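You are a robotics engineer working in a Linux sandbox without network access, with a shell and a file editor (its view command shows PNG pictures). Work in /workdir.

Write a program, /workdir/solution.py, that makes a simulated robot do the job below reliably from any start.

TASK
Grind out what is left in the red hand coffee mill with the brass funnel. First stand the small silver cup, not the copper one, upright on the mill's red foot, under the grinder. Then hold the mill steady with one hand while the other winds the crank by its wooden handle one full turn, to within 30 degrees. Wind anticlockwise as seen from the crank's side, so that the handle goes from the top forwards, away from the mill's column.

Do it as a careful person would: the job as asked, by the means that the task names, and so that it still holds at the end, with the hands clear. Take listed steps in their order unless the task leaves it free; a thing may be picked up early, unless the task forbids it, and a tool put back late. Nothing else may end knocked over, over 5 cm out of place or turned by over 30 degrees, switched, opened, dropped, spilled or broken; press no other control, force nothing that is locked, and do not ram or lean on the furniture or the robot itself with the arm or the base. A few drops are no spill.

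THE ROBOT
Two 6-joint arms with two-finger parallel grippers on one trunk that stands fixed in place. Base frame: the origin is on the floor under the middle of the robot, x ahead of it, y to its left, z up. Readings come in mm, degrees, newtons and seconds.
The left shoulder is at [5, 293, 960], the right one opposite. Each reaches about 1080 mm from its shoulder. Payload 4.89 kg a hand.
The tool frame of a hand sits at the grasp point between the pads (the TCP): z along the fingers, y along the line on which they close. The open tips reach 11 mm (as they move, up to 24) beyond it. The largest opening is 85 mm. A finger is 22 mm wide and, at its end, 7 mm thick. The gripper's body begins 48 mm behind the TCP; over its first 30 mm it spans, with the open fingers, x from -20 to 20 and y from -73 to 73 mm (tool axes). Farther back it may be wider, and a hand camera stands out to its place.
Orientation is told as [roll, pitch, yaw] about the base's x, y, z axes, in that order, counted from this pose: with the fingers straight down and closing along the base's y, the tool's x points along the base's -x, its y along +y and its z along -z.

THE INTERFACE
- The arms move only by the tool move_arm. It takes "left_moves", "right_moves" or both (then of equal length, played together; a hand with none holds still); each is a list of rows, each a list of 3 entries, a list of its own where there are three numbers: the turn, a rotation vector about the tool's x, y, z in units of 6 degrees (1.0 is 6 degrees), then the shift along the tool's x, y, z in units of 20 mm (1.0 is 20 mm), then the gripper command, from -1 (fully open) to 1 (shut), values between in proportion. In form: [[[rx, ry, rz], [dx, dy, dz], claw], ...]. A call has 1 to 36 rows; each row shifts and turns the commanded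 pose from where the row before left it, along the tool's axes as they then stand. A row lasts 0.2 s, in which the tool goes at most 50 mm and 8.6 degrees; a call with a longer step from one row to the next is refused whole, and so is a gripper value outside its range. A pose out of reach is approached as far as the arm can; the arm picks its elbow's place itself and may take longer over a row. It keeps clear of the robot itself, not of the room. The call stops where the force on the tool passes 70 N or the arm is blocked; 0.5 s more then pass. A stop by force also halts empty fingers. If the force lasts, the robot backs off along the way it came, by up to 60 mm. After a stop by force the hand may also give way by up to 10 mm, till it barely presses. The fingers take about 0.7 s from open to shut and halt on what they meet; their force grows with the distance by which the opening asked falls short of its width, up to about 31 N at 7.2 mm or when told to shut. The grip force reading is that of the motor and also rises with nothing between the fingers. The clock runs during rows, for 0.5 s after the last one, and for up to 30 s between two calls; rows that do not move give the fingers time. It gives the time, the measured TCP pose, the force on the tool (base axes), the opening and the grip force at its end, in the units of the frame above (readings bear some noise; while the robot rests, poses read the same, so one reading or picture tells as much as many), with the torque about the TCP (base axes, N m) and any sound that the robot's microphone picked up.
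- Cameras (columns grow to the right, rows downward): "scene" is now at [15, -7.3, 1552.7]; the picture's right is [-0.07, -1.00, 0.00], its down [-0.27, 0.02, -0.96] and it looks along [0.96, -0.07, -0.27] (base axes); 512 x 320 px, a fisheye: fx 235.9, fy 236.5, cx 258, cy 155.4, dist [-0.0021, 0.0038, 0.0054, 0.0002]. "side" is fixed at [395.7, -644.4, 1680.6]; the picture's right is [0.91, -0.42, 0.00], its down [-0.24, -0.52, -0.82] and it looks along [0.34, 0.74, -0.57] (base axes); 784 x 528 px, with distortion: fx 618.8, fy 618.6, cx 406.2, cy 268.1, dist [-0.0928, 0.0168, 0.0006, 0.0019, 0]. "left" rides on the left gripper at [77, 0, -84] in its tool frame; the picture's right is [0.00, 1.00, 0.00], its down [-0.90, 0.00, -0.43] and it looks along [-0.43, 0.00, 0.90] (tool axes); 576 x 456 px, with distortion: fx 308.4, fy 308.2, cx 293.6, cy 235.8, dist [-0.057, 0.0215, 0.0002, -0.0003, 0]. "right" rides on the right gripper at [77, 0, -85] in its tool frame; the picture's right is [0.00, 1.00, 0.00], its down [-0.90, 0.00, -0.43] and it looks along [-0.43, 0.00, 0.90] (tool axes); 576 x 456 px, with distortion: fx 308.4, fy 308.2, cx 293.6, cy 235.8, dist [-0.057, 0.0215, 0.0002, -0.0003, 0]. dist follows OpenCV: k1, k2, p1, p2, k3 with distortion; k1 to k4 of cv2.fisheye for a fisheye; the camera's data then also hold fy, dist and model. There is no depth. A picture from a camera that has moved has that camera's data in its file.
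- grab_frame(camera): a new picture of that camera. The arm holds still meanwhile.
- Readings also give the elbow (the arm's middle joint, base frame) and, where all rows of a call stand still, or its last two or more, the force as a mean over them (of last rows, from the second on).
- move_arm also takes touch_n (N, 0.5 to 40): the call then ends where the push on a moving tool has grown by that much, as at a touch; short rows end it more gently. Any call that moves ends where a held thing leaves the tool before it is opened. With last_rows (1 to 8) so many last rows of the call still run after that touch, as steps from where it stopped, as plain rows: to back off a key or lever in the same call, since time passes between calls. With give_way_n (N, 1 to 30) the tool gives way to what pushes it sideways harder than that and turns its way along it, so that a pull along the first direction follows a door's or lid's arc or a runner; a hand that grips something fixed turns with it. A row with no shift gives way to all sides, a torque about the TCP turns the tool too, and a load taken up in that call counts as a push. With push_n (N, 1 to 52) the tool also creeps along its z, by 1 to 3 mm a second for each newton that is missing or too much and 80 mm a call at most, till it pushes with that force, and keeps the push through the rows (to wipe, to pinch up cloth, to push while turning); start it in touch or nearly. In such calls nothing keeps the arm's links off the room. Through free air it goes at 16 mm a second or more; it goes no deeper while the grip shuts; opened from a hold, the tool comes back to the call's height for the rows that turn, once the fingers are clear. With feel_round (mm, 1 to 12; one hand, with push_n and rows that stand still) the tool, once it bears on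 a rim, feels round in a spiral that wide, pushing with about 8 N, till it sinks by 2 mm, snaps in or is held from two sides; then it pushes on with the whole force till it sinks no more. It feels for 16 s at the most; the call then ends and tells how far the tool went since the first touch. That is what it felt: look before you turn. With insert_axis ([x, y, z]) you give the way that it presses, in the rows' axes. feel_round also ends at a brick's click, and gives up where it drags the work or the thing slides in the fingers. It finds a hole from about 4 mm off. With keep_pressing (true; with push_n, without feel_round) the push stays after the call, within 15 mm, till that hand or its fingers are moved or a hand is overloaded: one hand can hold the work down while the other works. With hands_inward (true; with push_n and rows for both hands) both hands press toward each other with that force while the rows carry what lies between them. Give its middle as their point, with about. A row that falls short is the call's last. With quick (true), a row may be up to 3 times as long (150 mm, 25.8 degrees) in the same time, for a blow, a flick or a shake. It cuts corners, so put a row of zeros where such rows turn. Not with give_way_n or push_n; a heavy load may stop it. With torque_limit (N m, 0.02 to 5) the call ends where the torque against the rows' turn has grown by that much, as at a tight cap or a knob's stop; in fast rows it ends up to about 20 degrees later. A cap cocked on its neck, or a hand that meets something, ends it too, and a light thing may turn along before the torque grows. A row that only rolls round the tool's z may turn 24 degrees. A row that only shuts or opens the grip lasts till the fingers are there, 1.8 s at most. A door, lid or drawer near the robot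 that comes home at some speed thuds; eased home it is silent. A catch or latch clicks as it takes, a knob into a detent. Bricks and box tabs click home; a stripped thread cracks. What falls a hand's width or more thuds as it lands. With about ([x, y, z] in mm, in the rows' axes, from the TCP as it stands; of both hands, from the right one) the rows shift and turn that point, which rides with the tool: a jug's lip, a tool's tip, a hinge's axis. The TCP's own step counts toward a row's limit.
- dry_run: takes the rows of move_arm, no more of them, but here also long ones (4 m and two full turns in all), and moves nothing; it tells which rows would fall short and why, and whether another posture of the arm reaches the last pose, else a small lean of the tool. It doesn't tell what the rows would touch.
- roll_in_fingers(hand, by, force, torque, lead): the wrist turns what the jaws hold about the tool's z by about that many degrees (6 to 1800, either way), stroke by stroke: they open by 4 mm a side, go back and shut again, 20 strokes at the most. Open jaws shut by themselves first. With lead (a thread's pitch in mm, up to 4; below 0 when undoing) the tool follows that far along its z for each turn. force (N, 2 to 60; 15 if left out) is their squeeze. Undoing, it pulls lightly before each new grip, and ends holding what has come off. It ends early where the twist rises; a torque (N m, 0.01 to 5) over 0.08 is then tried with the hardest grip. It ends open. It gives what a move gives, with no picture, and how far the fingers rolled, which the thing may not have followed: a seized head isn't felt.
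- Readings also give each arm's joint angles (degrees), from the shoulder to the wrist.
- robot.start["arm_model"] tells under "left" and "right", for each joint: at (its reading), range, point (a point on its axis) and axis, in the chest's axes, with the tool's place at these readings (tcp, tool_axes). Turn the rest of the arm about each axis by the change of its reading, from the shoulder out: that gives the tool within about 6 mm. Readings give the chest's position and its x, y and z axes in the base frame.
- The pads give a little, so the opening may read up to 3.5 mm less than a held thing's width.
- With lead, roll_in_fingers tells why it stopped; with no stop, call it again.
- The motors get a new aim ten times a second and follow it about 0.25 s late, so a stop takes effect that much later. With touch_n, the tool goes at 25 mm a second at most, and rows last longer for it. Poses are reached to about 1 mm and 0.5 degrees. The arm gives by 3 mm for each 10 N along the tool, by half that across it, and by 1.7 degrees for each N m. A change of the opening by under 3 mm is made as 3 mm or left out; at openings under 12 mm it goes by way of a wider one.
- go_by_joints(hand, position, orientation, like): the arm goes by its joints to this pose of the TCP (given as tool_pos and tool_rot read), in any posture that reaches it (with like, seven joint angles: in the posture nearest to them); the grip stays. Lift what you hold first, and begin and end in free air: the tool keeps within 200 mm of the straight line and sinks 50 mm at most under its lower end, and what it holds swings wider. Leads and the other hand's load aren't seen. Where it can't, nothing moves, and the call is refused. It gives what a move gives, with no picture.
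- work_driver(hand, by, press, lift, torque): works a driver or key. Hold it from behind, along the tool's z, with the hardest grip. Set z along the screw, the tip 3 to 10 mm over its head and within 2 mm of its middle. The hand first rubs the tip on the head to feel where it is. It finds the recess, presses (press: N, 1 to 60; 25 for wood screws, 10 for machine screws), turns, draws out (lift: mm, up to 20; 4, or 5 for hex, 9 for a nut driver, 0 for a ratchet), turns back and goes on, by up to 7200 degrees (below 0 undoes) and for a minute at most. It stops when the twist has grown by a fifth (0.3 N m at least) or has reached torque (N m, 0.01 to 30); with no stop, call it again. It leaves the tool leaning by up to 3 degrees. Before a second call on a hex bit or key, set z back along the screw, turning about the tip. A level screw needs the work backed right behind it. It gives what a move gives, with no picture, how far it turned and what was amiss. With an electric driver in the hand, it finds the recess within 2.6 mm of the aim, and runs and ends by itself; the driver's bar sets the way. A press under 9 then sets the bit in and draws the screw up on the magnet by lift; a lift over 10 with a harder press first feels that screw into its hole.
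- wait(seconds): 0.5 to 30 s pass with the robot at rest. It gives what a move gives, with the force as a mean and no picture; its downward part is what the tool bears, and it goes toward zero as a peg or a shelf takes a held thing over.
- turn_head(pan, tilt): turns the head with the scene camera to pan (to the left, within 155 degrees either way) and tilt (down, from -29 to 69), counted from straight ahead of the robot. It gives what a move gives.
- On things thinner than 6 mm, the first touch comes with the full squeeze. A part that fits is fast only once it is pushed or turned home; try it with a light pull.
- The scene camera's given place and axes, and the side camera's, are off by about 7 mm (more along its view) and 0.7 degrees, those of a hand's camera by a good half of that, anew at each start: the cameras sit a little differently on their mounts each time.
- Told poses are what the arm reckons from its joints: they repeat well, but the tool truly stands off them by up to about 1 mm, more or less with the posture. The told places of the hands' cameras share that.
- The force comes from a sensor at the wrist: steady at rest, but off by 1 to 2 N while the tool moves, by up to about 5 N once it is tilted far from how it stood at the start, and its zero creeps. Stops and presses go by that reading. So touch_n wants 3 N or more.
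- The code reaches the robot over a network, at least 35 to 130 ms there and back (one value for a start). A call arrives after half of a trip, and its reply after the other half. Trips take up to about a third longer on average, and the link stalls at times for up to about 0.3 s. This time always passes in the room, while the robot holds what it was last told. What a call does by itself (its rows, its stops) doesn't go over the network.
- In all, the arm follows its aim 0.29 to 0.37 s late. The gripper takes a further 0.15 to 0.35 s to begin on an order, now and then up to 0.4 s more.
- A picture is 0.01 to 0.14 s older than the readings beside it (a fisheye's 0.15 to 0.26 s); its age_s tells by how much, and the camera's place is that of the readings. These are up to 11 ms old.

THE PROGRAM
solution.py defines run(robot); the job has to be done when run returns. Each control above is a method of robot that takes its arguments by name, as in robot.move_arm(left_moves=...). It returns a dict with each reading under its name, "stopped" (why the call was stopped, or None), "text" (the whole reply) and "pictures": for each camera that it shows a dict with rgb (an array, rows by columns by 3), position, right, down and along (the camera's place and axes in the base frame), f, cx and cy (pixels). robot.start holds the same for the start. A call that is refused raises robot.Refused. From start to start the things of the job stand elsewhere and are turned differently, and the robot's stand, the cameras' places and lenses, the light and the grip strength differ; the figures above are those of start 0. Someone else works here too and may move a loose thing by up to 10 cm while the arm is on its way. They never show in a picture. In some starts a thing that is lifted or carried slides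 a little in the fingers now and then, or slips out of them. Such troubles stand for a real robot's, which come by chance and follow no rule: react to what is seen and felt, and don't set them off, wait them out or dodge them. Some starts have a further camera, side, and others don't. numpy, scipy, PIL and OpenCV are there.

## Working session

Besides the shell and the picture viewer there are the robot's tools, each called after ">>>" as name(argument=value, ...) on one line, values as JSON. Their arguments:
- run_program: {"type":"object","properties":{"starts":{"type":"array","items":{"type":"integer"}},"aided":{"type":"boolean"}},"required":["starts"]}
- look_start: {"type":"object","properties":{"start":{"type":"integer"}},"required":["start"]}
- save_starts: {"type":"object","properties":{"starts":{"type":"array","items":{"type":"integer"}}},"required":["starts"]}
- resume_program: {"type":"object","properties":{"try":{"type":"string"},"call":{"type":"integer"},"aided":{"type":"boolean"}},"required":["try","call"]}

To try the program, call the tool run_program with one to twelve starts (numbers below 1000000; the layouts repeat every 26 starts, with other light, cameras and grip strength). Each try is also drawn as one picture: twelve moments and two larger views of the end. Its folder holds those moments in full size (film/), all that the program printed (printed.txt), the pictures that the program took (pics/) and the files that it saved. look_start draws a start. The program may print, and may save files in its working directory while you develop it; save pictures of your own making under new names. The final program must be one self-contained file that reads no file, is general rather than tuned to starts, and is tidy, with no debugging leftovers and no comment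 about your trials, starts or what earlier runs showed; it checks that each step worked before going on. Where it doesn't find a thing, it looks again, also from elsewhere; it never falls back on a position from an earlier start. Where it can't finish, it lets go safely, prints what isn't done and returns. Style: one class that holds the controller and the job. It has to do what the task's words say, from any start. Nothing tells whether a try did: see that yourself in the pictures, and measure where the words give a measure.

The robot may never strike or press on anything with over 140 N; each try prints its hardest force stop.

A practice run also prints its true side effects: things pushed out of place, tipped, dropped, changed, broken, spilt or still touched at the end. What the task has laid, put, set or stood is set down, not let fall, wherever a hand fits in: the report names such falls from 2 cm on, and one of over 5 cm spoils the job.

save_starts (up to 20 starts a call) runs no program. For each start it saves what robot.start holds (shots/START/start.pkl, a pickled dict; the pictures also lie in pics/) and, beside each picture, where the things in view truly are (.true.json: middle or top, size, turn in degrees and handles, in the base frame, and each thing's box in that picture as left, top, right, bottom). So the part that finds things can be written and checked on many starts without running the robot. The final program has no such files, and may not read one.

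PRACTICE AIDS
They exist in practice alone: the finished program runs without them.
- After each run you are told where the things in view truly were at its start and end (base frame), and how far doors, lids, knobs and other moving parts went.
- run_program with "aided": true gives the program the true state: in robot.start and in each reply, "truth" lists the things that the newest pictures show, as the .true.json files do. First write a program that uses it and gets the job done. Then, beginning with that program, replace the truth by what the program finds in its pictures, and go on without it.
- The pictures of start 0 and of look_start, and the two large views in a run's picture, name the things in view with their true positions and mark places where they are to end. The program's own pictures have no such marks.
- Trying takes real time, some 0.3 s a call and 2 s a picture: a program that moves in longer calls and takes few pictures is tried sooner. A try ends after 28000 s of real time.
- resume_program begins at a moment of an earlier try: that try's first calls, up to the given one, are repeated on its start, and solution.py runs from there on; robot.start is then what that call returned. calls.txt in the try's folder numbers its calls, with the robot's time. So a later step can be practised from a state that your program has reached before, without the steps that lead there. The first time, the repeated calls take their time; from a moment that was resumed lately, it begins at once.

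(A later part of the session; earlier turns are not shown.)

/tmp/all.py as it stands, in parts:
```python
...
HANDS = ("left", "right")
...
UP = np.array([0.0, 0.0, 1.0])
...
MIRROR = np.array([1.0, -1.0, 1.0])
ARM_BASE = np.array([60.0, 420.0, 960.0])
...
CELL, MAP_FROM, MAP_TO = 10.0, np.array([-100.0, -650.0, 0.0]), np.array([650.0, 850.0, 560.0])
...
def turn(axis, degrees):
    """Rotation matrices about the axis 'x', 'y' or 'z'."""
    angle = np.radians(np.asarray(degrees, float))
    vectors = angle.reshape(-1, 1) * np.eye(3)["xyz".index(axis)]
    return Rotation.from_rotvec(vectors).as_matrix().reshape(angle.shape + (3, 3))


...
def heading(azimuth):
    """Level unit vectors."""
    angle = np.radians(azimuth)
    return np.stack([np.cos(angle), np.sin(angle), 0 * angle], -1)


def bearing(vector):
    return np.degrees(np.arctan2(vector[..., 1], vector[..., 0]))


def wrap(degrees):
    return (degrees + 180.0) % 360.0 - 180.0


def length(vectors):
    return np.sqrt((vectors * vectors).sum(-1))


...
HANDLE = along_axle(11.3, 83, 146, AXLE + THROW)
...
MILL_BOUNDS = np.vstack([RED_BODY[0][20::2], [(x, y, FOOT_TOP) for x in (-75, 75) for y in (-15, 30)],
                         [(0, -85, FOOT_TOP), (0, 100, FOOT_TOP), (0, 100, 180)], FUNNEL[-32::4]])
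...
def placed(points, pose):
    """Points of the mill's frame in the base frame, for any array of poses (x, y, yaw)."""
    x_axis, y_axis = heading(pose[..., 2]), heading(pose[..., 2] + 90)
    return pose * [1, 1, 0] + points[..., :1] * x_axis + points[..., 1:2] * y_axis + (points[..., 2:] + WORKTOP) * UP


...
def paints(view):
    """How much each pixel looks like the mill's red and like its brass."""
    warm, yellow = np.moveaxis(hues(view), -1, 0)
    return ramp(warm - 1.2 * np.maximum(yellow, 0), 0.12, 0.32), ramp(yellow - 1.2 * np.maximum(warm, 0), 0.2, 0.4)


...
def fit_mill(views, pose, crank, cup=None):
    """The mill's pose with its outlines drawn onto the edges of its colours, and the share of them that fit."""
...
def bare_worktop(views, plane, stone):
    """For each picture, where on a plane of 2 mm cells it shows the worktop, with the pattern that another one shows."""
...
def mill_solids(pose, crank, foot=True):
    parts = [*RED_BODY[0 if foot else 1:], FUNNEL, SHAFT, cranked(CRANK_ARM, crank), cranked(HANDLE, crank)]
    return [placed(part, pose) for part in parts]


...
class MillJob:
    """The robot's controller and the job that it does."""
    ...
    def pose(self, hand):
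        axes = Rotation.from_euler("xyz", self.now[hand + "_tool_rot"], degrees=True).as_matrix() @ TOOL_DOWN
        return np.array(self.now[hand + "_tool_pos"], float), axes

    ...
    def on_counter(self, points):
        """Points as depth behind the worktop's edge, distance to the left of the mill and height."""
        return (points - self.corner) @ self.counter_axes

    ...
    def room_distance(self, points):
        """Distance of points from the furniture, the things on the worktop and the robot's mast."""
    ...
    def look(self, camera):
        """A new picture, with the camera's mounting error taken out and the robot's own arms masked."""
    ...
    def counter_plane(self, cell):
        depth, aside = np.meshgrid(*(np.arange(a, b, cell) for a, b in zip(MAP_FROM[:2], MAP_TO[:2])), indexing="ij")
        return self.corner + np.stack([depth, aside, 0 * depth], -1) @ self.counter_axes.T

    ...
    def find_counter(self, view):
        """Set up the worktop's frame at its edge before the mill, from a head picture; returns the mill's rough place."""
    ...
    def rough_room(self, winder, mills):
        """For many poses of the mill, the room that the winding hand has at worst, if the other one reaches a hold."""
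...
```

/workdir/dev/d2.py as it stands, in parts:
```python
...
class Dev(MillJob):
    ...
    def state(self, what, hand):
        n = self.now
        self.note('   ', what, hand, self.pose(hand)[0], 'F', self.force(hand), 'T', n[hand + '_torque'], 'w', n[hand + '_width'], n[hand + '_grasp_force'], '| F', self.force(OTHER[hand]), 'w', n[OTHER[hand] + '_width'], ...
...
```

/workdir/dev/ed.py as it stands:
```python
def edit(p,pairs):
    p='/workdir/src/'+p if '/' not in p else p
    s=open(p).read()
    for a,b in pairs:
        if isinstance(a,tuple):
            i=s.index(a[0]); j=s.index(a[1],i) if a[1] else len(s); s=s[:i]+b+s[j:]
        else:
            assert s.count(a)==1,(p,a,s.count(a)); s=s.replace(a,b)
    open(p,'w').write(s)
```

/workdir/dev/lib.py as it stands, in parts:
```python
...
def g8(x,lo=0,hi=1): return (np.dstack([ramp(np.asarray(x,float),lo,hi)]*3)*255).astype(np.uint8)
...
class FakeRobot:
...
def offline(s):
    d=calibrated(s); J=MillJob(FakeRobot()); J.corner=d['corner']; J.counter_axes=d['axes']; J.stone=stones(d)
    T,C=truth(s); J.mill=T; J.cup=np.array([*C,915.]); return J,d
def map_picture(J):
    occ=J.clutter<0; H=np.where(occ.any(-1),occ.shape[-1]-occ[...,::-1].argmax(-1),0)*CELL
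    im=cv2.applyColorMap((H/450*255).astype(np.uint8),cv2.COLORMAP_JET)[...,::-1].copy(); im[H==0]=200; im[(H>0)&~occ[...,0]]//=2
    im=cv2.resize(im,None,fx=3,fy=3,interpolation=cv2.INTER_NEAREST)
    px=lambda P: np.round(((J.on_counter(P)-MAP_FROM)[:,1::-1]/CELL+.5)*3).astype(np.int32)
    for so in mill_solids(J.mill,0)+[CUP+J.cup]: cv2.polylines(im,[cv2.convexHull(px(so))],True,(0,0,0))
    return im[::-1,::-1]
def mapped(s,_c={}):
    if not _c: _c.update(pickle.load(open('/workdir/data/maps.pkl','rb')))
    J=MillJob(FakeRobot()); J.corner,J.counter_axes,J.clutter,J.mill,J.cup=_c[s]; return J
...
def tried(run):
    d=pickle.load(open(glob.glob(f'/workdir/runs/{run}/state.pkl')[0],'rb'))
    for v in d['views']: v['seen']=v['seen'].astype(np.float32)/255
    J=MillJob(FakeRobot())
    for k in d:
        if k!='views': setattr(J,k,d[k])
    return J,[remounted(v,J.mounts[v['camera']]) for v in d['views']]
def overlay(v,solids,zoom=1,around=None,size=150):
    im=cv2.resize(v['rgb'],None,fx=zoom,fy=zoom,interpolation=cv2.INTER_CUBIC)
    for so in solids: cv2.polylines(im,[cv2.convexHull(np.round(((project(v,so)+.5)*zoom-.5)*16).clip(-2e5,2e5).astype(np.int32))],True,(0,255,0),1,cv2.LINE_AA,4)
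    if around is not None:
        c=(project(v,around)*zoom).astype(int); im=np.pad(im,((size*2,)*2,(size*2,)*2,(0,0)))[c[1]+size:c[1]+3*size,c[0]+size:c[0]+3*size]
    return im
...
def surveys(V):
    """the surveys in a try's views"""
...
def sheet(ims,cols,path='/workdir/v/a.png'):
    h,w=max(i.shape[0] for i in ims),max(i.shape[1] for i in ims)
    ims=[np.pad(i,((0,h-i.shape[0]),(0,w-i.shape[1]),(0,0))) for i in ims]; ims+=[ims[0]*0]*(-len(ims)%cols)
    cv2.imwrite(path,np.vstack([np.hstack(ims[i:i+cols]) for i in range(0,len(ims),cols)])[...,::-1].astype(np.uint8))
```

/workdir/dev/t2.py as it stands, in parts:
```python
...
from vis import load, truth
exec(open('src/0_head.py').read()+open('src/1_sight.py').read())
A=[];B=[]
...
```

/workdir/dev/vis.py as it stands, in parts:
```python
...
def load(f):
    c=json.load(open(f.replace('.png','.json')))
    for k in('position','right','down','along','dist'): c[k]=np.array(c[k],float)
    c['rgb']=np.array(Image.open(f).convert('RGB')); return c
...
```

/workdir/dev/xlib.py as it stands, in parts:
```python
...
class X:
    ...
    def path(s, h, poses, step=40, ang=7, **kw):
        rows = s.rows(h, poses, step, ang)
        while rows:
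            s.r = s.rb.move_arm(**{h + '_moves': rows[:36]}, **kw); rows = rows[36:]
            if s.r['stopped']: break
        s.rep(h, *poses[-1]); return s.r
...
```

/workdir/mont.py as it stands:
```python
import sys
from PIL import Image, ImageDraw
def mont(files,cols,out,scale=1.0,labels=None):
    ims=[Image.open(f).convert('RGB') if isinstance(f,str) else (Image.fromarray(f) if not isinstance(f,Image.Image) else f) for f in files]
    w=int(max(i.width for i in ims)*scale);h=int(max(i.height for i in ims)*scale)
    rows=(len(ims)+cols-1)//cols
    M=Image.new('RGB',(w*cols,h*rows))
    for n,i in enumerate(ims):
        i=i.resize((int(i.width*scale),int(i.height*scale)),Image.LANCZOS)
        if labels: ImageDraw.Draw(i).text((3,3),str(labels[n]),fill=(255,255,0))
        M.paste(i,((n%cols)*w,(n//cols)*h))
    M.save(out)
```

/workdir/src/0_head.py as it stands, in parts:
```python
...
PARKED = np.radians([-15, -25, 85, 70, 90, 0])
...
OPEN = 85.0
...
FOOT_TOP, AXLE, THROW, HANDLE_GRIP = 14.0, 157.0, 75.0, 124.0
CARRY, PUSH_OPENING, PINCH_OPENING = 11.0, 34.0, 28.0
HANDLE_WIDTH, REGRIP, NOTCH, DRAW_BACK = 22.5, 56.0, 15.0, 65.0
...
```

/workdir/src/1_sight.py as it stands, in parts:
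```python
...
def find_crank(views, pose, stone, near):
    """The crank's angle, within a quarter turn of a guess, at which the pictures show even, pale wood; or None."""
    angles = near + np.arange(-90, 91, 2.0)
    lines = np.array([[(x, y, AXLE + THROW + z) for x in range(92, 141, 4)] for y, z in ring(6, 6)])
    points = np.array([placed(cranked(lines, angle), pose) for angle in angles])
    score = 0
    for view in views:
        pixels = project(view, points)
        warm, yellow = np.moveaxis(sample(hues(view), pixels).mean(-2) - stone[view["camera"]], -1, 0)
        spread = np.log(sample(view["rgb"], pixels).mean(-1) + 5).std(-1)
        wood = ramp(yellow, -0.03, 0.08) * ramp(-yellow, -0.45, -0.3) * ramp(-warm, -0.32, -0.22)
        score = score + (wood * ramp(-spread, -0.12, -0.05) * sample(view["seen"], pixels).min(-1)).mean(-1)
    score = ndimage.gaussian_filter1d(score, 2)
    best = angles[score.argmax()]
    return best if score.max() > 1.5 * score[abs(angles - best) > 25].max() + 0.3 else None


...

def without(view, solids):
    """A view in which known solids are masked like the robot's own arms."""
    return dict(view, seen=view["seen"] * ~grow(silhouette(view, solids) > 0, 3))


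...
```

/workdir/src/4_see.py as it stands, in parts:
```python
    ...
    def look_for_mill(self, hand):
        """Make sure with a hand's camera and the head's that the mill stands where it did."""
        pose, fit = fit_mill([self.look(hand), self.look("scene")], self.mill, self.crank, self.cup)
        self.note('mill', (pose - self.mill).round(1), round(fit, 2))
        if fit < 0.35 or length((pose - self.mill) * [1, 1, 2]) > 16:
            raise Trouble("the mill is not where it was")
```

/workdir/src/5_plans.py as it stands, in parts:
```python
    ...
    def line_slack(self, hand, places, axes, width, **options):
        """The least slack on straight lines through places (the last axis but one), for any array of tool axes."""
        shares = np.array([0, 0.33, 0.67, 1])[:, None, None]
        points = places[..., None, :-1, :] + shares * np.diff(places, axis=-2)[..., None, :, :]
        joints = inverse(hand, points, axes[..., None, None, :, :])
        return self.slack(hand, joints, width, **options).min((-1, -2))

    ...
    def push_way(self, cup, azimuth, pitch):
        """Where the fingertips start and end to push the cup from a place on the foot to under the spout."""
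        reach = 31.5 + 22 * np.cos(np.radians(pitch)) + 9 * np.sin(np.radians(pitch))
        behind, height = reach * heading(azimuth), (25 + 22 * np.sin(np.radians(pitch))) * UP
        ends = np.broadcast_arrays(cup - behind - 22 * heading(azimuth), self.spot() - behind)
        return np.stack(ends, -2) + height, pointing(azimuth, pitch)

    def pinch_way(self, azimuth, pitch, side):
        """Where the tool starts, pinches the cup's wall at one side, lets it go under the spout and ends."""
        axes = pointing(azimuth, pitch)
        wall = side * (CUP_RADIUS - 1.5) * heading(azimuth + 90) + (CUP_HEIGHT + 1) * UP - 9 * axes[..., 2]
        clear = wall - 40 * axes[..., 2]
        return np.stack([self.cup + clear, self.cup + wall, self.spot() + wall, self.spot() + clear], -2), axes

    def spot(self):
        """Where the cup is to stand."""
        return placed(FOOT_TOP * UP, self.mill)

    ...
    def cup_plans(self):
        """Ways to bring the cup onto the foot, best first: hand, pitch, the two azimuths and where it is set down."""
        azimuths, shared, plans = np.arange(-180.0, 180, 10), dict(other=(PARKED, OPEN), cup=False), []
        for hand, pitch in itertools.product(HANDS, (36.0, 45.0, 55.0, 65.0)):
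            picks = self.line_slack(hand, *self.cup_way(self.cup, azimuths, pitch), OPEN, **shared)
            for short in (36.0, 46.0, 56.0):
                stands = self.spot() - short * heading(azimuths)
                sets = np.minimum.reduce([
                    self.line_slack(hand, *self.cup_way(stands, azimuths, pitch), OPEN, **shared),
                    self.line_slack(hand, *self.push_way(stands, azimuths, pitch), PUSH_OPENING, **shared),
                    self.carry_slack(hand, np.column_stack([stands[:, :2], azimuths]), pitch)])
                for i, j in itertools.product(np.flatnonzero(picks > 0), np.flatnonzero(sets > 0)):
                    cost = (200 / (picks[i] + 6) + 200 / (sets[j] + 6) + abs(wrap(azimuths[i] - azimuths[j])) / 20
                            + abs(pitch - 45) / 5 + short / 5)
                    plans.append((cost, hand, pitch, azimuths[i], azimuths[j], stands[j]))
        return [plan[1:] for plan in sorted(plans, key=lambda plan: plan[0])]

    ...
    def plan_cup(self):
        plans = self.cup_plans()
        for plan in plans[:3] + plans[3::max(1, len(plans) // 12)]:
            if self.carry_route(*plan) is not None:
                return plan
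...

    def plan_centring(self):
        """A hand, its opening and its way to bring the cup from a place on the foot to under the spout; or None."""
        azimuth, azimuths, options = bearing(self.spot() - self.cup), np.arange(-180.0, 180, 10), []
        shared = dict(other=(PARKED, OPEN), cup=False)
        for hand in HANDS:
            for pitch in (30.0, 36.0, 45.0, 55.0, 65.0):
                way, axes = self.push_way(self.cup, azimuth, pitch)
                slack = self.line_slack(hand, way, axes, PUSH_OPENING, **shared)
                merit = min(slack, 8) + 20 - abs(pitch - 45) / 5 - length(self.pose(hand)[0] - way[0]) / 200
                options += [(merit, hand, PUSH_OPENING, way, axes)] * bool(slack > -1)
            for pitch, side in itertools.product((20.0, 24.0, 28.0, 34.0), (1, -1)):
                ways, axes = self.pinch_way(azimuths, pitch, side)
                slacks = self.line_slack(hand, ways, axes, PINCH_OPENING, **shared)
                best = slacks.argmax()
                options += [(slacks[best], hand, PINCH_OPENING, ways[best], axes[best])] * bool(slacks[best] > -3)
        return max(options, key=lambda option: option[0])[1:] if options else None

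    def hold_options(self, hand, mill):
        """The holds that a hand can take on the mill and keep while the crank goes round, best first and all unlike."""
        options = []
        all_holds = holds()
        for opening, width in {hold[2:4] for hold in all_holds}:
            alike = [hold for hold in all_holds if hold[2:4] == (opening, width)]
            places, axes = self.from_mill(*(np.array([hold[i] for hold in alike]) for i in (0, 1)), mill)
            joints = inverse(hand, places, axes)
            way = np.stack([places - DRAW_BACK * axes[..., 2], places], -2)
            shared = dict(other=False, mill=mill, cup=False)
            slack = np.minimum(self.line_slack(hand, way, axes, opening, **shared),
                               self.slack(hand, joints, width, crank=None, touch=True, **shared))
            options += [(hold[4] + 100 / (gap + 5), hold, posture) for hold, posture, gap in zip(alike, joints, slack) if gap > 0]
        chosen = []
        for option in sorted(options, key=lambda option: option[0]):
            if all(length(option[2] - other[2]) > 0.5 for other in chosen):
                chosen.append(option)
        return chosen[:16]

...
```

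View /workdir/v/a.png

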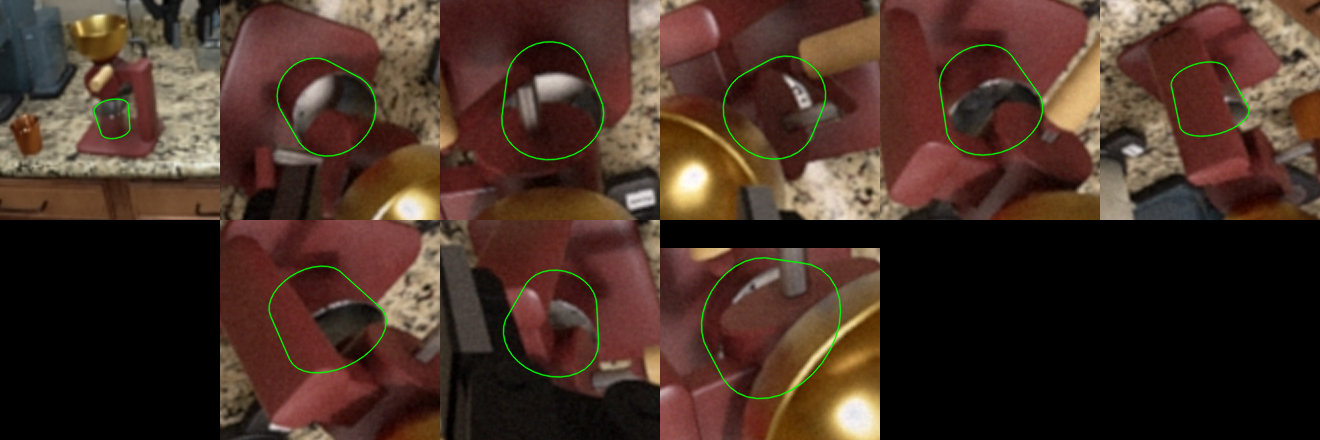

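```bash
cd /workdir && cat > dev/t22.py <<'E'
exec(open('/workdir/dev/lib.py').read())
J=mapped(9); J.cup=None
print(J.corner, bearing(J.counter_axes[:,0]), J.mill, J.on_counter(J.mill*[1,1,0]), J.on_counter(ARM_BASE), J.on_counter(ARM_BASE*MIRROR))
inw=bearing(J.counter_axes[:,0])
for depth in (50,35,20,5):
  spots=np.stack(np.meshgrid([depth],np.arange(-100,701,25.),0),-1); spots=(J.corner+spots.reshape(-1,3)@J.counter_axes.T)*[1,1,0]
  mills=(spots[:,None]+(inw+np.arange(0,360,10.))[:,None]*UP).reshape(-1,3)
  bounds=placed(np.vstack([MILL_BOUNDS,HANDLE[::5]]),mills[:,None]); ok=J.room_distance(bounds).min(1)>14
  print(depth,'free aside',np.unique(J.on_counter(mills[ok]*[1,1,0])[:,1].round()))
  mills=mills[ok]
  for w in HANDS:
    r=J.rough_room(w,mills); print(w,[(*J.on_counter(m*[1,1,0])[1:2].round(),round(wrap(m[2]-inw)),round(x)) for m,x in zip(mills,r) if x>0][:20])
cv2.imwrite('/workdir/v/a.png',cv2.resize(map_picture(J),None,fx=2,fy=2)[...,::-1])
E
python dev/t22.py | sed 's/np.float64//g'; ls shots/9 shots/9/pics 2>/dev/null | head -20
```

```text
[ 602.72994295 -685.50083359  915.        ] -46.08481233049759 [ 786.         -877.          137.00854598] [ 265.06452694   -0.80069072 -915.        ] [-1172.80021472   375.80252846    45.        ] [-567.69169701 -206.8154268    45.        ]
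50 free aside [-100.  -75.  -50.  -25.    0.   25.   50.   75.  100.  125.  150.  175.  200.  225.  250.  275.  300.  325.  350.  375.]
left []
right []
35 free aside [-100.  -75.  -50.  -25.   -0.   25.   50.   75.  100.  125.  150.  175.  200.  225.  250.  275.  300.  325.  350.  375.]
left []
right []
20 free aside [-100.  -75.  -50.  -25.   -0.   25.   50.   75.  100.  125.  150.  175.  200.  225.  250.  275.  300.  325.  350.  375.]
left [((300.0), -180, 8), ((325.0), -180, 19), ((350.0), -180, 23)]
right []
5 free aside [-100.  -75.  -50.  -25.    0.   25.   50.   75.  100.  125.  150.  175.  200.  225.  250.  275.  300.  325.  350.  375.]
left [((175.0), 170, 5), ((200.0), 170, 18), ((225.0), 170, 21), ((225.0), -180, 6), ((250.0), 170, 24), ((250.0), -180, 19), ((275.0), 170, 24), ((275.0), -180, 23), ((300.0), 170, 27), ((300.0), -180, 27), ((325.0), 170, 27), ((325.0), -180, 26), ((325.0), -170, 12), ((350.0), 170, 26), ((350.0), -180, 27), ((350.0), -170, 21)]
right []
shots/9:
pics
start.pkl

shots/9/pics:
000_left.json
000_left.png
000_left.true.json
000_right.json
000_right.png
000_right.true.json
000_scene.json
000_scene.png
000_scene.true.json
000_side.json
000_side.png
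000_side.true.jsonTraceback (most recent call last):
  File "/workdir/dev/t22.py", line 13, in <module>
    cv2.imwrite('/workdir/v/a.png',cv2.resize(map_picture(J),None,fx=2,fy=2)[...,::-1])
                                              ~~~~~~~~~~~^^^
  File "<string>", line 34, in map_picture
TypeError: unsupported operand type(s) for +: 'float' and 'NoneType'
```

>>> look_start(start=9)

```text
time: 0.0
left_tool_pos: [386.1, -34.7, 1377.9]
left_tool_rot: [0.0, 0.0, 0.0]
left_contact_force: [0.0, 0.0, 0.0]
left_torque: [0.0, 0.0, 0.0]
left_width: 85.0
left_grasp_force: 0.0
left_joint angles: [40.5, 21.1, 0.0, 26.7, 47.8, 90.0, 40.4]
left_elbow: [172.0, 315.2, 1357.0]
right_tool_pos: [259.3, -397.3, 1423.6]
right_tool_rot: [0.0, 0.0, 0.0]
right_contact_force: [0.0, 0.0, 0.0]
right_torque: [0.0, 0.0, 0.0]
right_width: 85.0
right_grasp_force: 0.0
right_joint angles: [-35.3, -24.7, 0.0, 60.0, 35.4, 90.0, -35.3]
right_elbow: [-81.1, -312.0, 1346.0]
chest position: [0.0, 0.1, 960.1]
chest axes: [[1.0, 0.0, 0.0], [0.0, 1.0, 0.0], [0.0, 0.0, 1.0]]
head pan, tilt: [-61.5, 35.6]
pictures: runs/021_start9/pics/000_scene.png, runs/021_start9/pics/000_right.png, runs/021_start9/pics/000_left.png, runs/021_start9/pics/000_side.png
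```

View /workdir/runs/021_start9/pics/000_side.png

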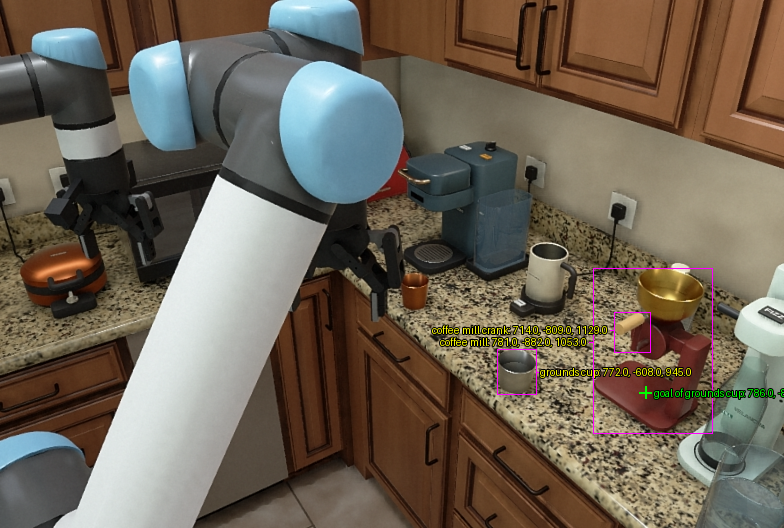

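View /workdir/runs/021_start9/pics/000_scene.png

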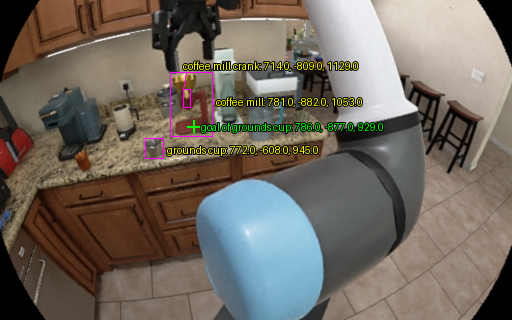

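```bash
cd /workdir && grep -B3 "156.8 mill" runs/019_start5/log.txt | cut -c1-100; grep -h " mill \[" runs/01[89]*/log.txt | awk '{print $NF}' | sort -n | tr '\n' ' '; cat > dev/t21.py <<'E'
exec(open('/workdir/dev/lib.py').read())
J,V=tried('019_start5')
import re
L=open('/workdir/runs/019_start5/log.txt').read(); i=int(re.findall(r'look (\d+) scene\n156.8 mill',L)[0])
sheet([overlay(v,mill_solids(v['mill'],0)) for v in V[i-1:i+1]]+[g8(paints(V[i-1])[0]),g8(V[i]['seen'])],2)
E
python dev/t21.py
```

```text
151.5     grip 54 right [ 585.9 -791.6 1035.3] F [ 1.4  0.1 -1.2] T [-0.14, 0.2, -0.23] w 54.0 0.1 |
156.8 look 15 right
156.8 look 16 scene
156.8 mill [1.4 2.8 4.3] 0.24
0.24 0.4 0.44 0.45 0.49 0.53 0.54 0.55 0.55 0.58 0.59 0.59 0.61 0.62 0.63 0.64 0.64 0.65 0.65 0.65 0.66 0.67 0.68 0.69 0.72 0.73 0.74 0.75 0.75 0.75 0.77 0.78 0.82 0.84 0.85 0.91 0.92 0.93 
```

View /workdir/v/a.png

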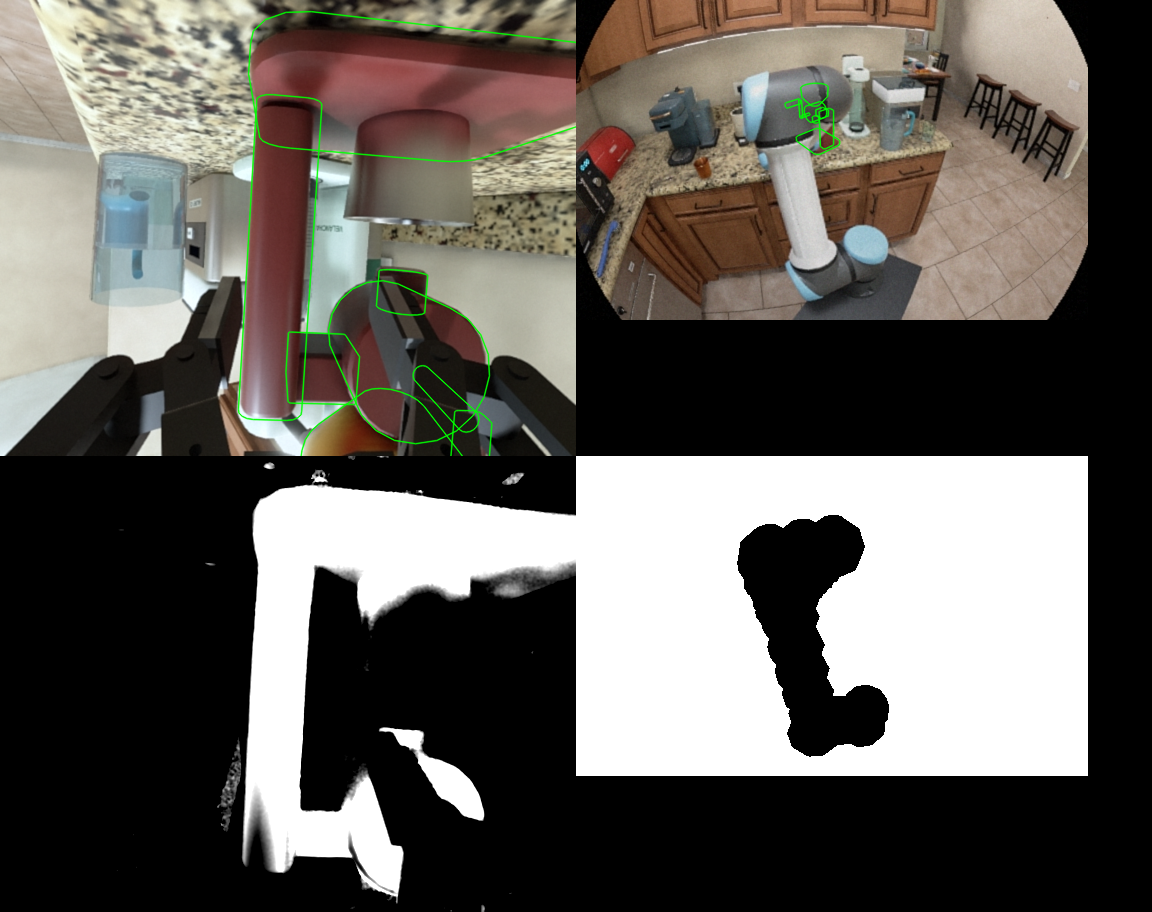

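```bash
cd /workdir && cat > dev/t23.py <<'E'
exec(open('/workdir/dev/lib.py').read())
import re,os
def shrunk(view,k):
    small={n:cv2.resize(view[n],None,fx=1/k,fy=1/k,interpolation=cv2.INTER_AREA) for n in ('rgb','seen')}
    return dict(view,**small,f=view['f']/k,fy=view['fy']/k,cx=(view['cx']+.5)/k-.5,cy=(view['cy']+.5)/k-.5)
rng=np.random.default_rng(0); R={k:[] for k in (1,2,3)}; D={k:[] for k in R}
for d in sorted(glob.glob('/workdir/runs/01[89]*')):
    if not os.path.exists(d+'/state.pkl'): continue
    J,V=tried(os.path.basename(d)); L=open(d+'/log.txt').read()
    for i in map(int,re.findall(r'look (\d+) scene\n[0-9.]* mill',L)):
        a,b=V[i-1:i+1]
        for k in R:
            vs=[shrunk(a,k),b]
            p,f=fit_mill(vs,a['mill'],a['crank'],a['cup']); R[k].append((f,length((p-a['mill'])*[1,1,2])))
            for r in (30,60):
                m=a['mill']+r*heading(rng.uniform(0,360)); p,f=fit_mill(vs,m,a['crank'],a['cup']); D[k].append((f,length((p-m)*[1,1,2])))
for k in R:
    r,d=np.array(R[k]),np.array(D[k]); print(k,'true fit',np.sort(r[:,0])[:6].round(2),'shift',np.sort(r[:,1])[-5:].round(1),'| displaced, not caught by shift>16: fits',np.sort(d[d[:,1]<16,0])[-12:].round(2),len(d))
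E
python dev/t23.py
```

```text
1 true fit [0.24 0.4  0.44 0.45 0.49 0.53] shift [8.  8.4 8.4 9.2 9.8] | displaced, not caught by shift>16: fits [0.   0.   0.05 0.05 0.06 0.08 0.09 0.09 0.11 0.11 0.15 0.2 ] 76
2 true fit [0.5  0.6  0.62 0.62 0.65 0.65] shift [ 7.3  7.5  7.7  8.2 10.4] | displaced, not caught by shift>16: fits [0.   0.   0.   0.   0.   0.   0.09 0.29] 76
3 true fit [0.5  0.55 0.63 0.66 0.69 0.7 ] shift [ 8.8  8.9 11.7 17.8 18.1] | displaced, not caught by shift>16: fits [0.   0.   0.   0.   0.   0.   0.   0.   0.11 0.16 0.23 0.28] 76
```

```bash
cd /workdir && python - <<'E'
exec(open('dev/ed.py').read())
edit('1_sight.py',[
('''    """The crank's angle, within a quarter turn of a guess, at which the pictures show even, pale wood; or None."""
    angles = near + np.arange(-90, 91, 2.0)''','''    """The crank's angle, within half a turn of a guess, at which the pictures show even, pale wood; or None."""
    angles = near + np.arange(-180, 180, 2.0)'''),
('ndimage.gaussian_filter1d(score, 2)','ndimage.gaussian_filter1d(score, 2, mode="wrap")'),
('score[abs(angles - best) > 25]','score[abs(wrap(angles - best)) > 25]'),
('''def without(view, solids):''','''def halved(view):
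    """A view at half its size, for fitting outlines from very near."""
    images = {name: cv2.resize(view[name], None, fx=0.5, fy=0.5, interpolation=cv2.INTER_AREA) for name in ("rgb", "seen")}
    return dict(view, **images, f=view["f"] / 2, fy=view["fy"] / 2, cx=view["cx"] / 2 - 0.25, cy=view["cy"] / 2 - 0.25)


def without(view, solids):''')])
edit('4_see.py',[('fit_mill([self.look(hand), self.look("scene")]','fit_mill([halved(self.look(hand)), self.look("scene")]')])
E
cat > dev/t24.py <<'E'
exec(open('/workdir/dev/lib.py').read())
import re,os
for d in sorted(glob.glob('/workdir/runs/01[89]*')):
    if not os.path.exists(d+'/state.pkl'): continue
    J,V=tried(os.path.basename(d)); L=open(d+'/log.txt').read()
    seen=re.findall(r'seen \[([^\]]*)\] [0-9.]* (\S*)',L); out=[]
    for S,(m,c) in zip(surveys(V),seen):
        m=np.array(m.split(),float); r=find_crank(S,m,J.stone,S[0]['crank']); out.append((c[:5],None if r is None else round(r)))
    print(os.path.basename(d),len(seen),out)
E
python dev/t24.py
```

```text
018_start27 3 [('0.0', 0), ('0.0', 0), ('-2.0', -2)]
018_start29 3 [('-2.0', -2), ('0.0', 0), ('359.1', 359)]
018_start32 3 [('0.0', -2), ('-2.0', -2), ('-2.0', -2)]
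018_start33 2 [('-2.0', -2), ('359.3', 359)]
018_start34 2 [('-2.0', -2), ('361.3', 361)]
018_start37 2 [('0.0', 0), ('359.7', 360)]
018_start40 3 [('4.0', 4), ('2.0', 2), ('361.4', 361)]
018_start42 3 [('2.0', 2), ('2.0', 2), ('361.4', 361)]
018_start43 3 [('-2.0', -2), ('-2.0', -2), ('-2.0', -2)]
018_start44 2 [('0.0', 0), ('360.2', 360)]
018_start45 2 [('0.0', 0), ('359.6', 360)]
018_start47 2 [('0.0', 0), ('360.1', 360)]
019_start0 5 [('2.0', 2), ('2.0', 2), ('90.0', 126), ('130.0', 130), ('359.1', 359)]
019_start10 2 [('2.0', 2), ('361.1', 361)]
019_start15 5 [('6.0', 6), ('6.0', 6), ('82.0', 120), ('124.0', 124), ('122.0', 122)]
019_start27 2 [('0.0', 0), ('360.0', 360)]
019_start32 2 [('-2.0', -2), ('358.8', 359)]
019_start4 5 [('0.0', 0), ('-40.0', -40), ('-40.0', -40), ('-38.0', -38), ('-40.0', -40)]
019_start43 2 [('-2.0', -2), ('359.7', 360)]
019_start5 5 [('-2.0', -2), ('-2.0', -2), ('-46.0', -46), ('-48.0', -48), ('-46.0', -46)]
```

```bash
cd /workdir && python - <<'E'
exec(open('dev/ed.py').read())
edit('0_head.py',[('CARRY, PUSH_OPENING, PINCH_OPENING = 11.0, 34.0, 28.0','CARRY, PUSH_OPENING = 11.0, 34.0')])
edit('5_plans.py',[
(('    def pinch_way','    def spot(self)'),''),
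('itertools.product(HANDS, (36.0, 45.0, 55.0, 65.0)):\n            picks','itertools.product(HANDS, (29.0, 36.0, 45.0, 55.0, 65.0)):\n            picks'),
('for short in (36.0, 46.0, 56.0):','for short in (0.0, 36.0, 46.0, 56.0):'),
(('    def plan_centring','    def hold_options'),'''    def plan_push(self):
        """A hand and its way to push the cup from a place on the foot to under the spout; or None."""
        options = []
        for hand, pitch in itertools.product(HANDS, (29.0, 36.0, 45.0, 55.0, 65.0)):
            way, axes = self.push_way(self.cup, bearing(self.spot() - self.cup), pitch)
            slack = self.line_slack(hand, way, axes, PUSH_OPENING, other=(PARKED, OPEN), cup=False)
            if slack > -1:
                merit = min(slack, 8) - abs(pitch - 45) / 5 - length(self.pose(hand)[0] - way[0]) / 200
                options.append((merit, hand, way, axes))
        return max(options, key=lambda option: option[0])[1:] if options else None

''')])
E
cat > dev/t25.py <<'E'
exec(open('/workdir/dev/lib.py').read())
for s in (map(int,sys.argv[1:]) if sys.argv[1:] else range(26)):
    J=mapped(s); row=''
    try: p=J.plan_cup(); row=f'{p[0][0]} p{p[1]:.0f} short {length(p[4]-J.spot()):.0f} | '
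    except Trouble: row='NONE | '
    for a in range(0,360,60):
        J.cup=placed(18*heading(a)+FOOT_TOP*UP,J.mill)
        if J.plan_push(): row+='push    '; continue
        try: p=J.plan_cup(); row+=f'{p[0][0]}{p[1]:.0f}/{length(p[4]-J.spot()):2.0f}  '
        except Trouble: row+='-       '
    print(s,row,flush=True)
E
time python dev/t25.py
```

```text
0 l p45 short 36 | l29/ 0  -       -       push    push    push    
1 l p45 short 36 | push    l29/ 0  -       l29/ 0  push    push    
2 l p45 short 46 | push    l29/ 0  -       l29/ 0  l36/36  push    
3 l p45 short 36 | push    -       -       l29/ 0  push    push    
4 r p45 short 56 | push    r29/36  -       -       -       r36/36  
5 r p36 short 56 | push    -       -       -       -       -       
6 l p45 short 46 | push    l29/36  -       l29/ 0  l36/36  push    
7 l p45 short 46 | push    r29/36  -       -       l36/56  push    
8 l p45 short 36 | push    -       -       l36/36  push    push    
9 r p45 short 46 | push    r29/36  -       -       r29/36  push    
10 l p36 short 36 | push    -       -       l29/ 0  l36/36  push    
11 l p45 short 36 | push    l29/ 0  -       l29/ 0  push    push    
12 l p45 short 46 | push    -       -       -       push    push    
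13 l p45 short 36 | push    l29/ 0  l29/ 0  l36/36  push    push    
14 l p45 short 36 | push    l29/ 0  l29/ 0  push    push    push    
15 l p45 short 36 | l36/36  -       l29/ 0  push    push    push    
16 l p45 short 36 | push    -       -       l29/ 0  push    push    
17 l p45 short 36 | push    -       -       l29/ 0  push    push    
18 l p45 short 36 | push    l29/ 0  -       l29/ 0  push    push    
19 l p45 short 46 | push    -       -       -       l36/36  push    
20 l p45 short 36 | l29/ 0  -       l29/ 0  l29/ 0  push    push    
21 l p45 short 36 | push    l29/ 0  -       l29/ 0  push    push    
22 l p45 short 46 | push    -       -       l29/ 0  push    push    
23 l p45 short 46 | push    l29/36  -       -       l29/36  push    
24 l p45 short 36 | push    -       -       l29/ 0  l36/36  push    
25 l p45 short 46 | push    l29/56  -       -       -       l36/36  
real	1m56.660s
user	1m48.263s
sys	0m8.441s
```

```bash
cd /workdir && cat dev/t9.py; cat > dev/t26.py <<'E'
exec(open('/workdir/dev/lib.py').read())
out={}
for s in range(26):
    J,d=offline(s); V=d['views']; J.find_counter(V[0])
    plane=J.counter_plane(2.0)[:130]
    bare=np.any(bare_worktop(V[1:],plane,J.stone),0)
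    inw=round(bearing(J.counter_axes[:,0])/45)*45; dist=round(J.corner@heading(inw)/50)*50
    out[s]=(J.corner,J.counter_axes,bare,inw,dist)
pickle.dump(out,open('/workdir/data/edges.pkl','wb'))
ims=[]
for s,(c,a,bare,inw,dist) in out.items():
    J.corner,J.counter_axes=c,a; plane=J.counter_plane(2.0)[:130]
    im=g8(bare); im[abs(plane@heading(inw)-dist)<1]=(255,0,0); im=im[20:100]; cv2.putText(im:=im.copy(),str(s),(2,14),0,.5,(255,255,0)); ims.append(im)
sheet(ims,2)
E
time python dev/t26.py
```

```text
exec(open('dev/lib.py').read())
import os
MillJob.note=lambda *a:0
out={}
for s in range(26):
  f=f'data/b{s}.pkl'
  if not os.path.exists(f):
    runs=sorted(r for r in glob.glob('runs/0*_start*') if int(r.split('start')[1])%26==s and int(r[5:8])>=17 and glob.glob(r+'/state.pkl'))
    if runs:
      J,V=tried(runs[0][5:]); V=surveys(V)[0][1:]; J.corner,J.counter_axes,_,J.mill,J.cup=J.maps[0]
    else:
      J,d=offline(s); J.find_counter(d['views'][0]); V=d['views'][1:]
    pickle.dump((J.corner,J.counter_axes,J.mill,J.cup,[dict(position=v['position']) for v in V],bare_worktop(V,J.counter_plane(2.0),J.stone)),open(f,'wb'))
  J=MillJob(FakeRobot()); J.corner,J.counter_axes,J.mill,J.cup,V,B=pickle.load(open(f,'rb'))
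  B=J.settle_edge(B); print(round(J.corner@J.counter_axes[:,0]),end=' '); J.map_clutter(V,B); out[s]=(J.corner,J.counter_axes,J.clutter,J.mill,J.cup)
pickle.dump(out,open('data/maps.pkl','wb'))
real	0m17.697s
user	0m17.337s
sys	0m1.018s
```

View /workdir/v/a.png

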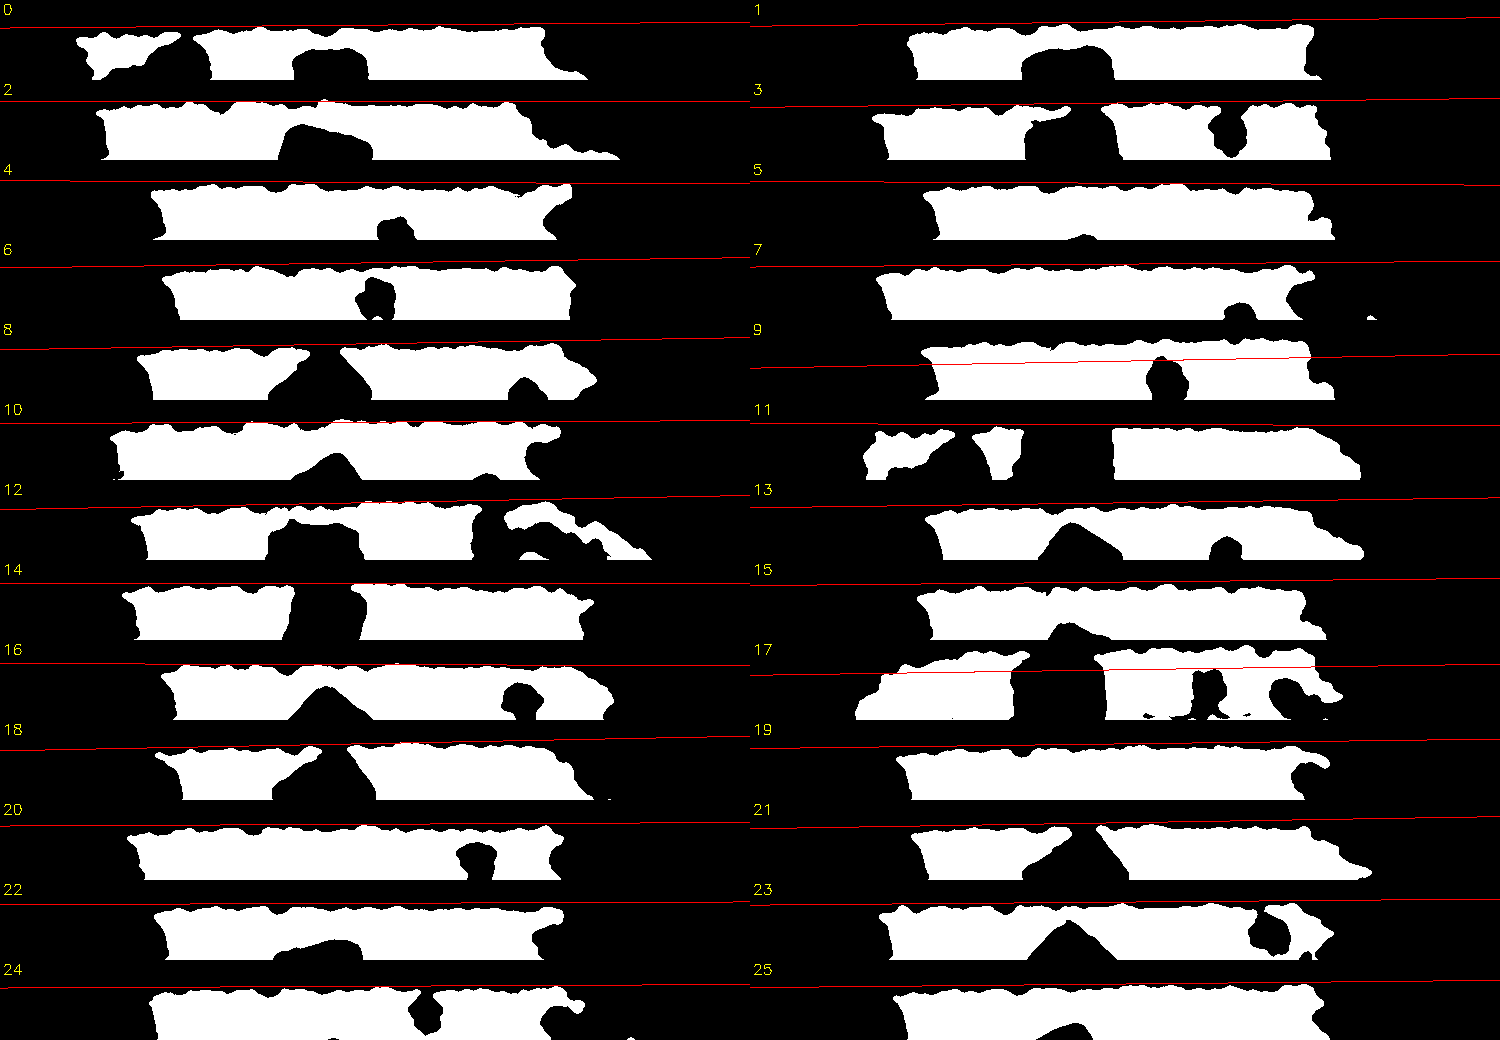

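```bash
cd /workdir && cat > dev/t27.py <<'E'
exec(open('/workdir/dev/lib.py').read())
from scipy import stats
out=pickle.load(open('/workdir/data/edges.pkl','rb')); J=MillJob(FakeRobot())
for s,(c,a,bare,inw,dist) in out.items():
    J.corner,J.counter_axes=c,a
    columns=np.flatnonzero(bare.any(0)); 
    slope,depth=stats.siegelslopes(MAP_FROM[0]+2*bare.argmax(0)[columns],MAP_FROM[1]+2*columns)
    c=c+depth*a[:,0]; a=a@turn('z',-np.degrees(slope))
    print(s,round(wrap(bearing(a[:,0])-inw),2),[round((float((c+k*a[:,1])@heading(inw))+25)%50-25) for k in (0,330)],end=' | ')
E
python dev/t27.py
```

```text
0 0.09 [13, 13] | 1 -0.32 [15, 17] | 2 -0.46 [12, 15] | 3 -0.29 [10, 12] | 4 0.25 [15, 13] | 5 0.01 [13, 13] | 6 -0.79 [14, 19] | 7 -0.45 [12, 15] | 8 -0.4 [10, 13] | 9 -0.15 [16, 17] | 10 0.35 [9, 7] | 11 0.14 [14, 13] | 12 -0.66 [12, 16] | 13 -0.39 [13, 15] | 14 -0.51 [12, 15] | 15 -0.56 [16, 19] | 16 -0.05 [7, 7] | 17 1.26 [23, 16] | 18 -0.86 [10, 15] | 19 -0.36 [12, 14] | 20 -0.27 [14, 16] | 21 -0.93 [12, 17] | 22 -0.21 [12, 13] | 23 -0.47 [12, 15] | 24 -0.27 [12, 14] | 25 -0.0 [13, 13] | 
```

```bash
cd /workdir && grep -n "30[5-9]\.[0-9] s" runs/019_start0/calls.txt; cat > solution.py <<'E'
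def run(robot):
    print(robot.start['left_width'])
E
```

```text
133:133 305.2 s move_arm
134:134 306.6 s move_arm
135:135 307.6 s move_arm
136:136 309.1 s move_arm
```

>>> resume_program(try="019_start0", call=135)

```text
start 0: the program ran to its end; ended at 308 s after 0 calls; force stops 0; side effects: mill is still touched; picture: runs/022_start0/film.png
truly, at the start (base frame, mm): grounds cup middle [642.0, 358.0, 945.0], turned 96.0 degrees; coffee mill foot top [728.0, -98.0, 929.0], turned -91.0 degrees; coffee mill middle [735.0, -98.0, 1053.0], turned -91.0 degrees; coffee mill crank middle [726.0, -198.0, 1129.0], turned to -0.0 degrees (shut 0.0, open 360.0)
truly, at the end (base frame, mm): grounds cup middle [698.0, -64.0, 959.0], turned 44.0 degrees; coffee mill foot top [698.0, -62.0, 929.0], turned -134.0 degrees; coffee mill middle [703.0, -67.0, 1053.0], turned -134.0 degrees; coffee mill crank middle [596.0, -101.0, 1037.0], turned to 128.0 degrees (shut 0.0, open 360.0); soda maker head middle [845.0, -269.0, 1226.0], slid to 0.7 (shut 0.0, open 41.0); fizz button middle [835.0, -270.0, 1254.0], slid to -0.0 (shut 0.0, open 2.0); carbonating bottle middle [835.0, -270.0, 1045.0], turned -90.0 degrees; soda maker middle [885.0, -270.0, 1105.0], turned -90.0 degrees; canister vent button middle [1080.0, 88.0, 1068.0], slid to -0.0 (shut 0.0, open 2.0); vacuum canister lid middle [1099.0, 50.0, 1054.0], turned to -0.0 degrees (shut 0.0, open 100.0); canister pump middle [1108.0, 50.0, 1082.0], slid to -0.0 (shut 0.0, open 22.0); tea cabinet top drawer middle [826.0, 0.0, 778.0], slid to 0.0 (shut 0.0, open 420.0); water pitcher middle [675.0, -417.0, 1010.0], turned -90.0 degrees; frother button middle [872.0, 315.0, 941.0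], slid to -0.0 (shut 0.0, open 2.0); frother jug middle [950.0, 285.0, 1005.0], turned -90.0 degrees
truly, parts that move: coffee mill crank turns from 0 (shut) to 360 (open) degrees: -0 at the start, -1.2 to 128 on the way, 128 at the end; brewer lid turns from 0 (shut) to 95 (open) degrees: -0 at the start, -0 to -0 on the way, -0 at the end; fizz button slides from 0 (shut) to 2 (open) mm: -0 at the start, -0 to -0 on the way, -0 at the end; soda maker head slides from 0 (shut) to 41 (open) mm: 0.7 at the start, 0.7 to 0.7 on the way, 0.7 at the end; ice maker lid turns from 0 (shut) to 92 (open) degrees: -0 at the start, -0 to -0 on the way, -0 at the end; frother button slides from 0 (shut) to 2 (open) mm: -0 at the start, -0 to -0 on the way, -0 at the end; pod cabinet drawer slides from 0 (shut) to 420 (open) mm: 0 at the start, 0 to 0 on the way, 0 at the end; tea cabinet top drawer slides from 0 (shut) to 420 (open) mm: 0 at the start, 0 to 0 on the way, 0 at the end
6.8
```

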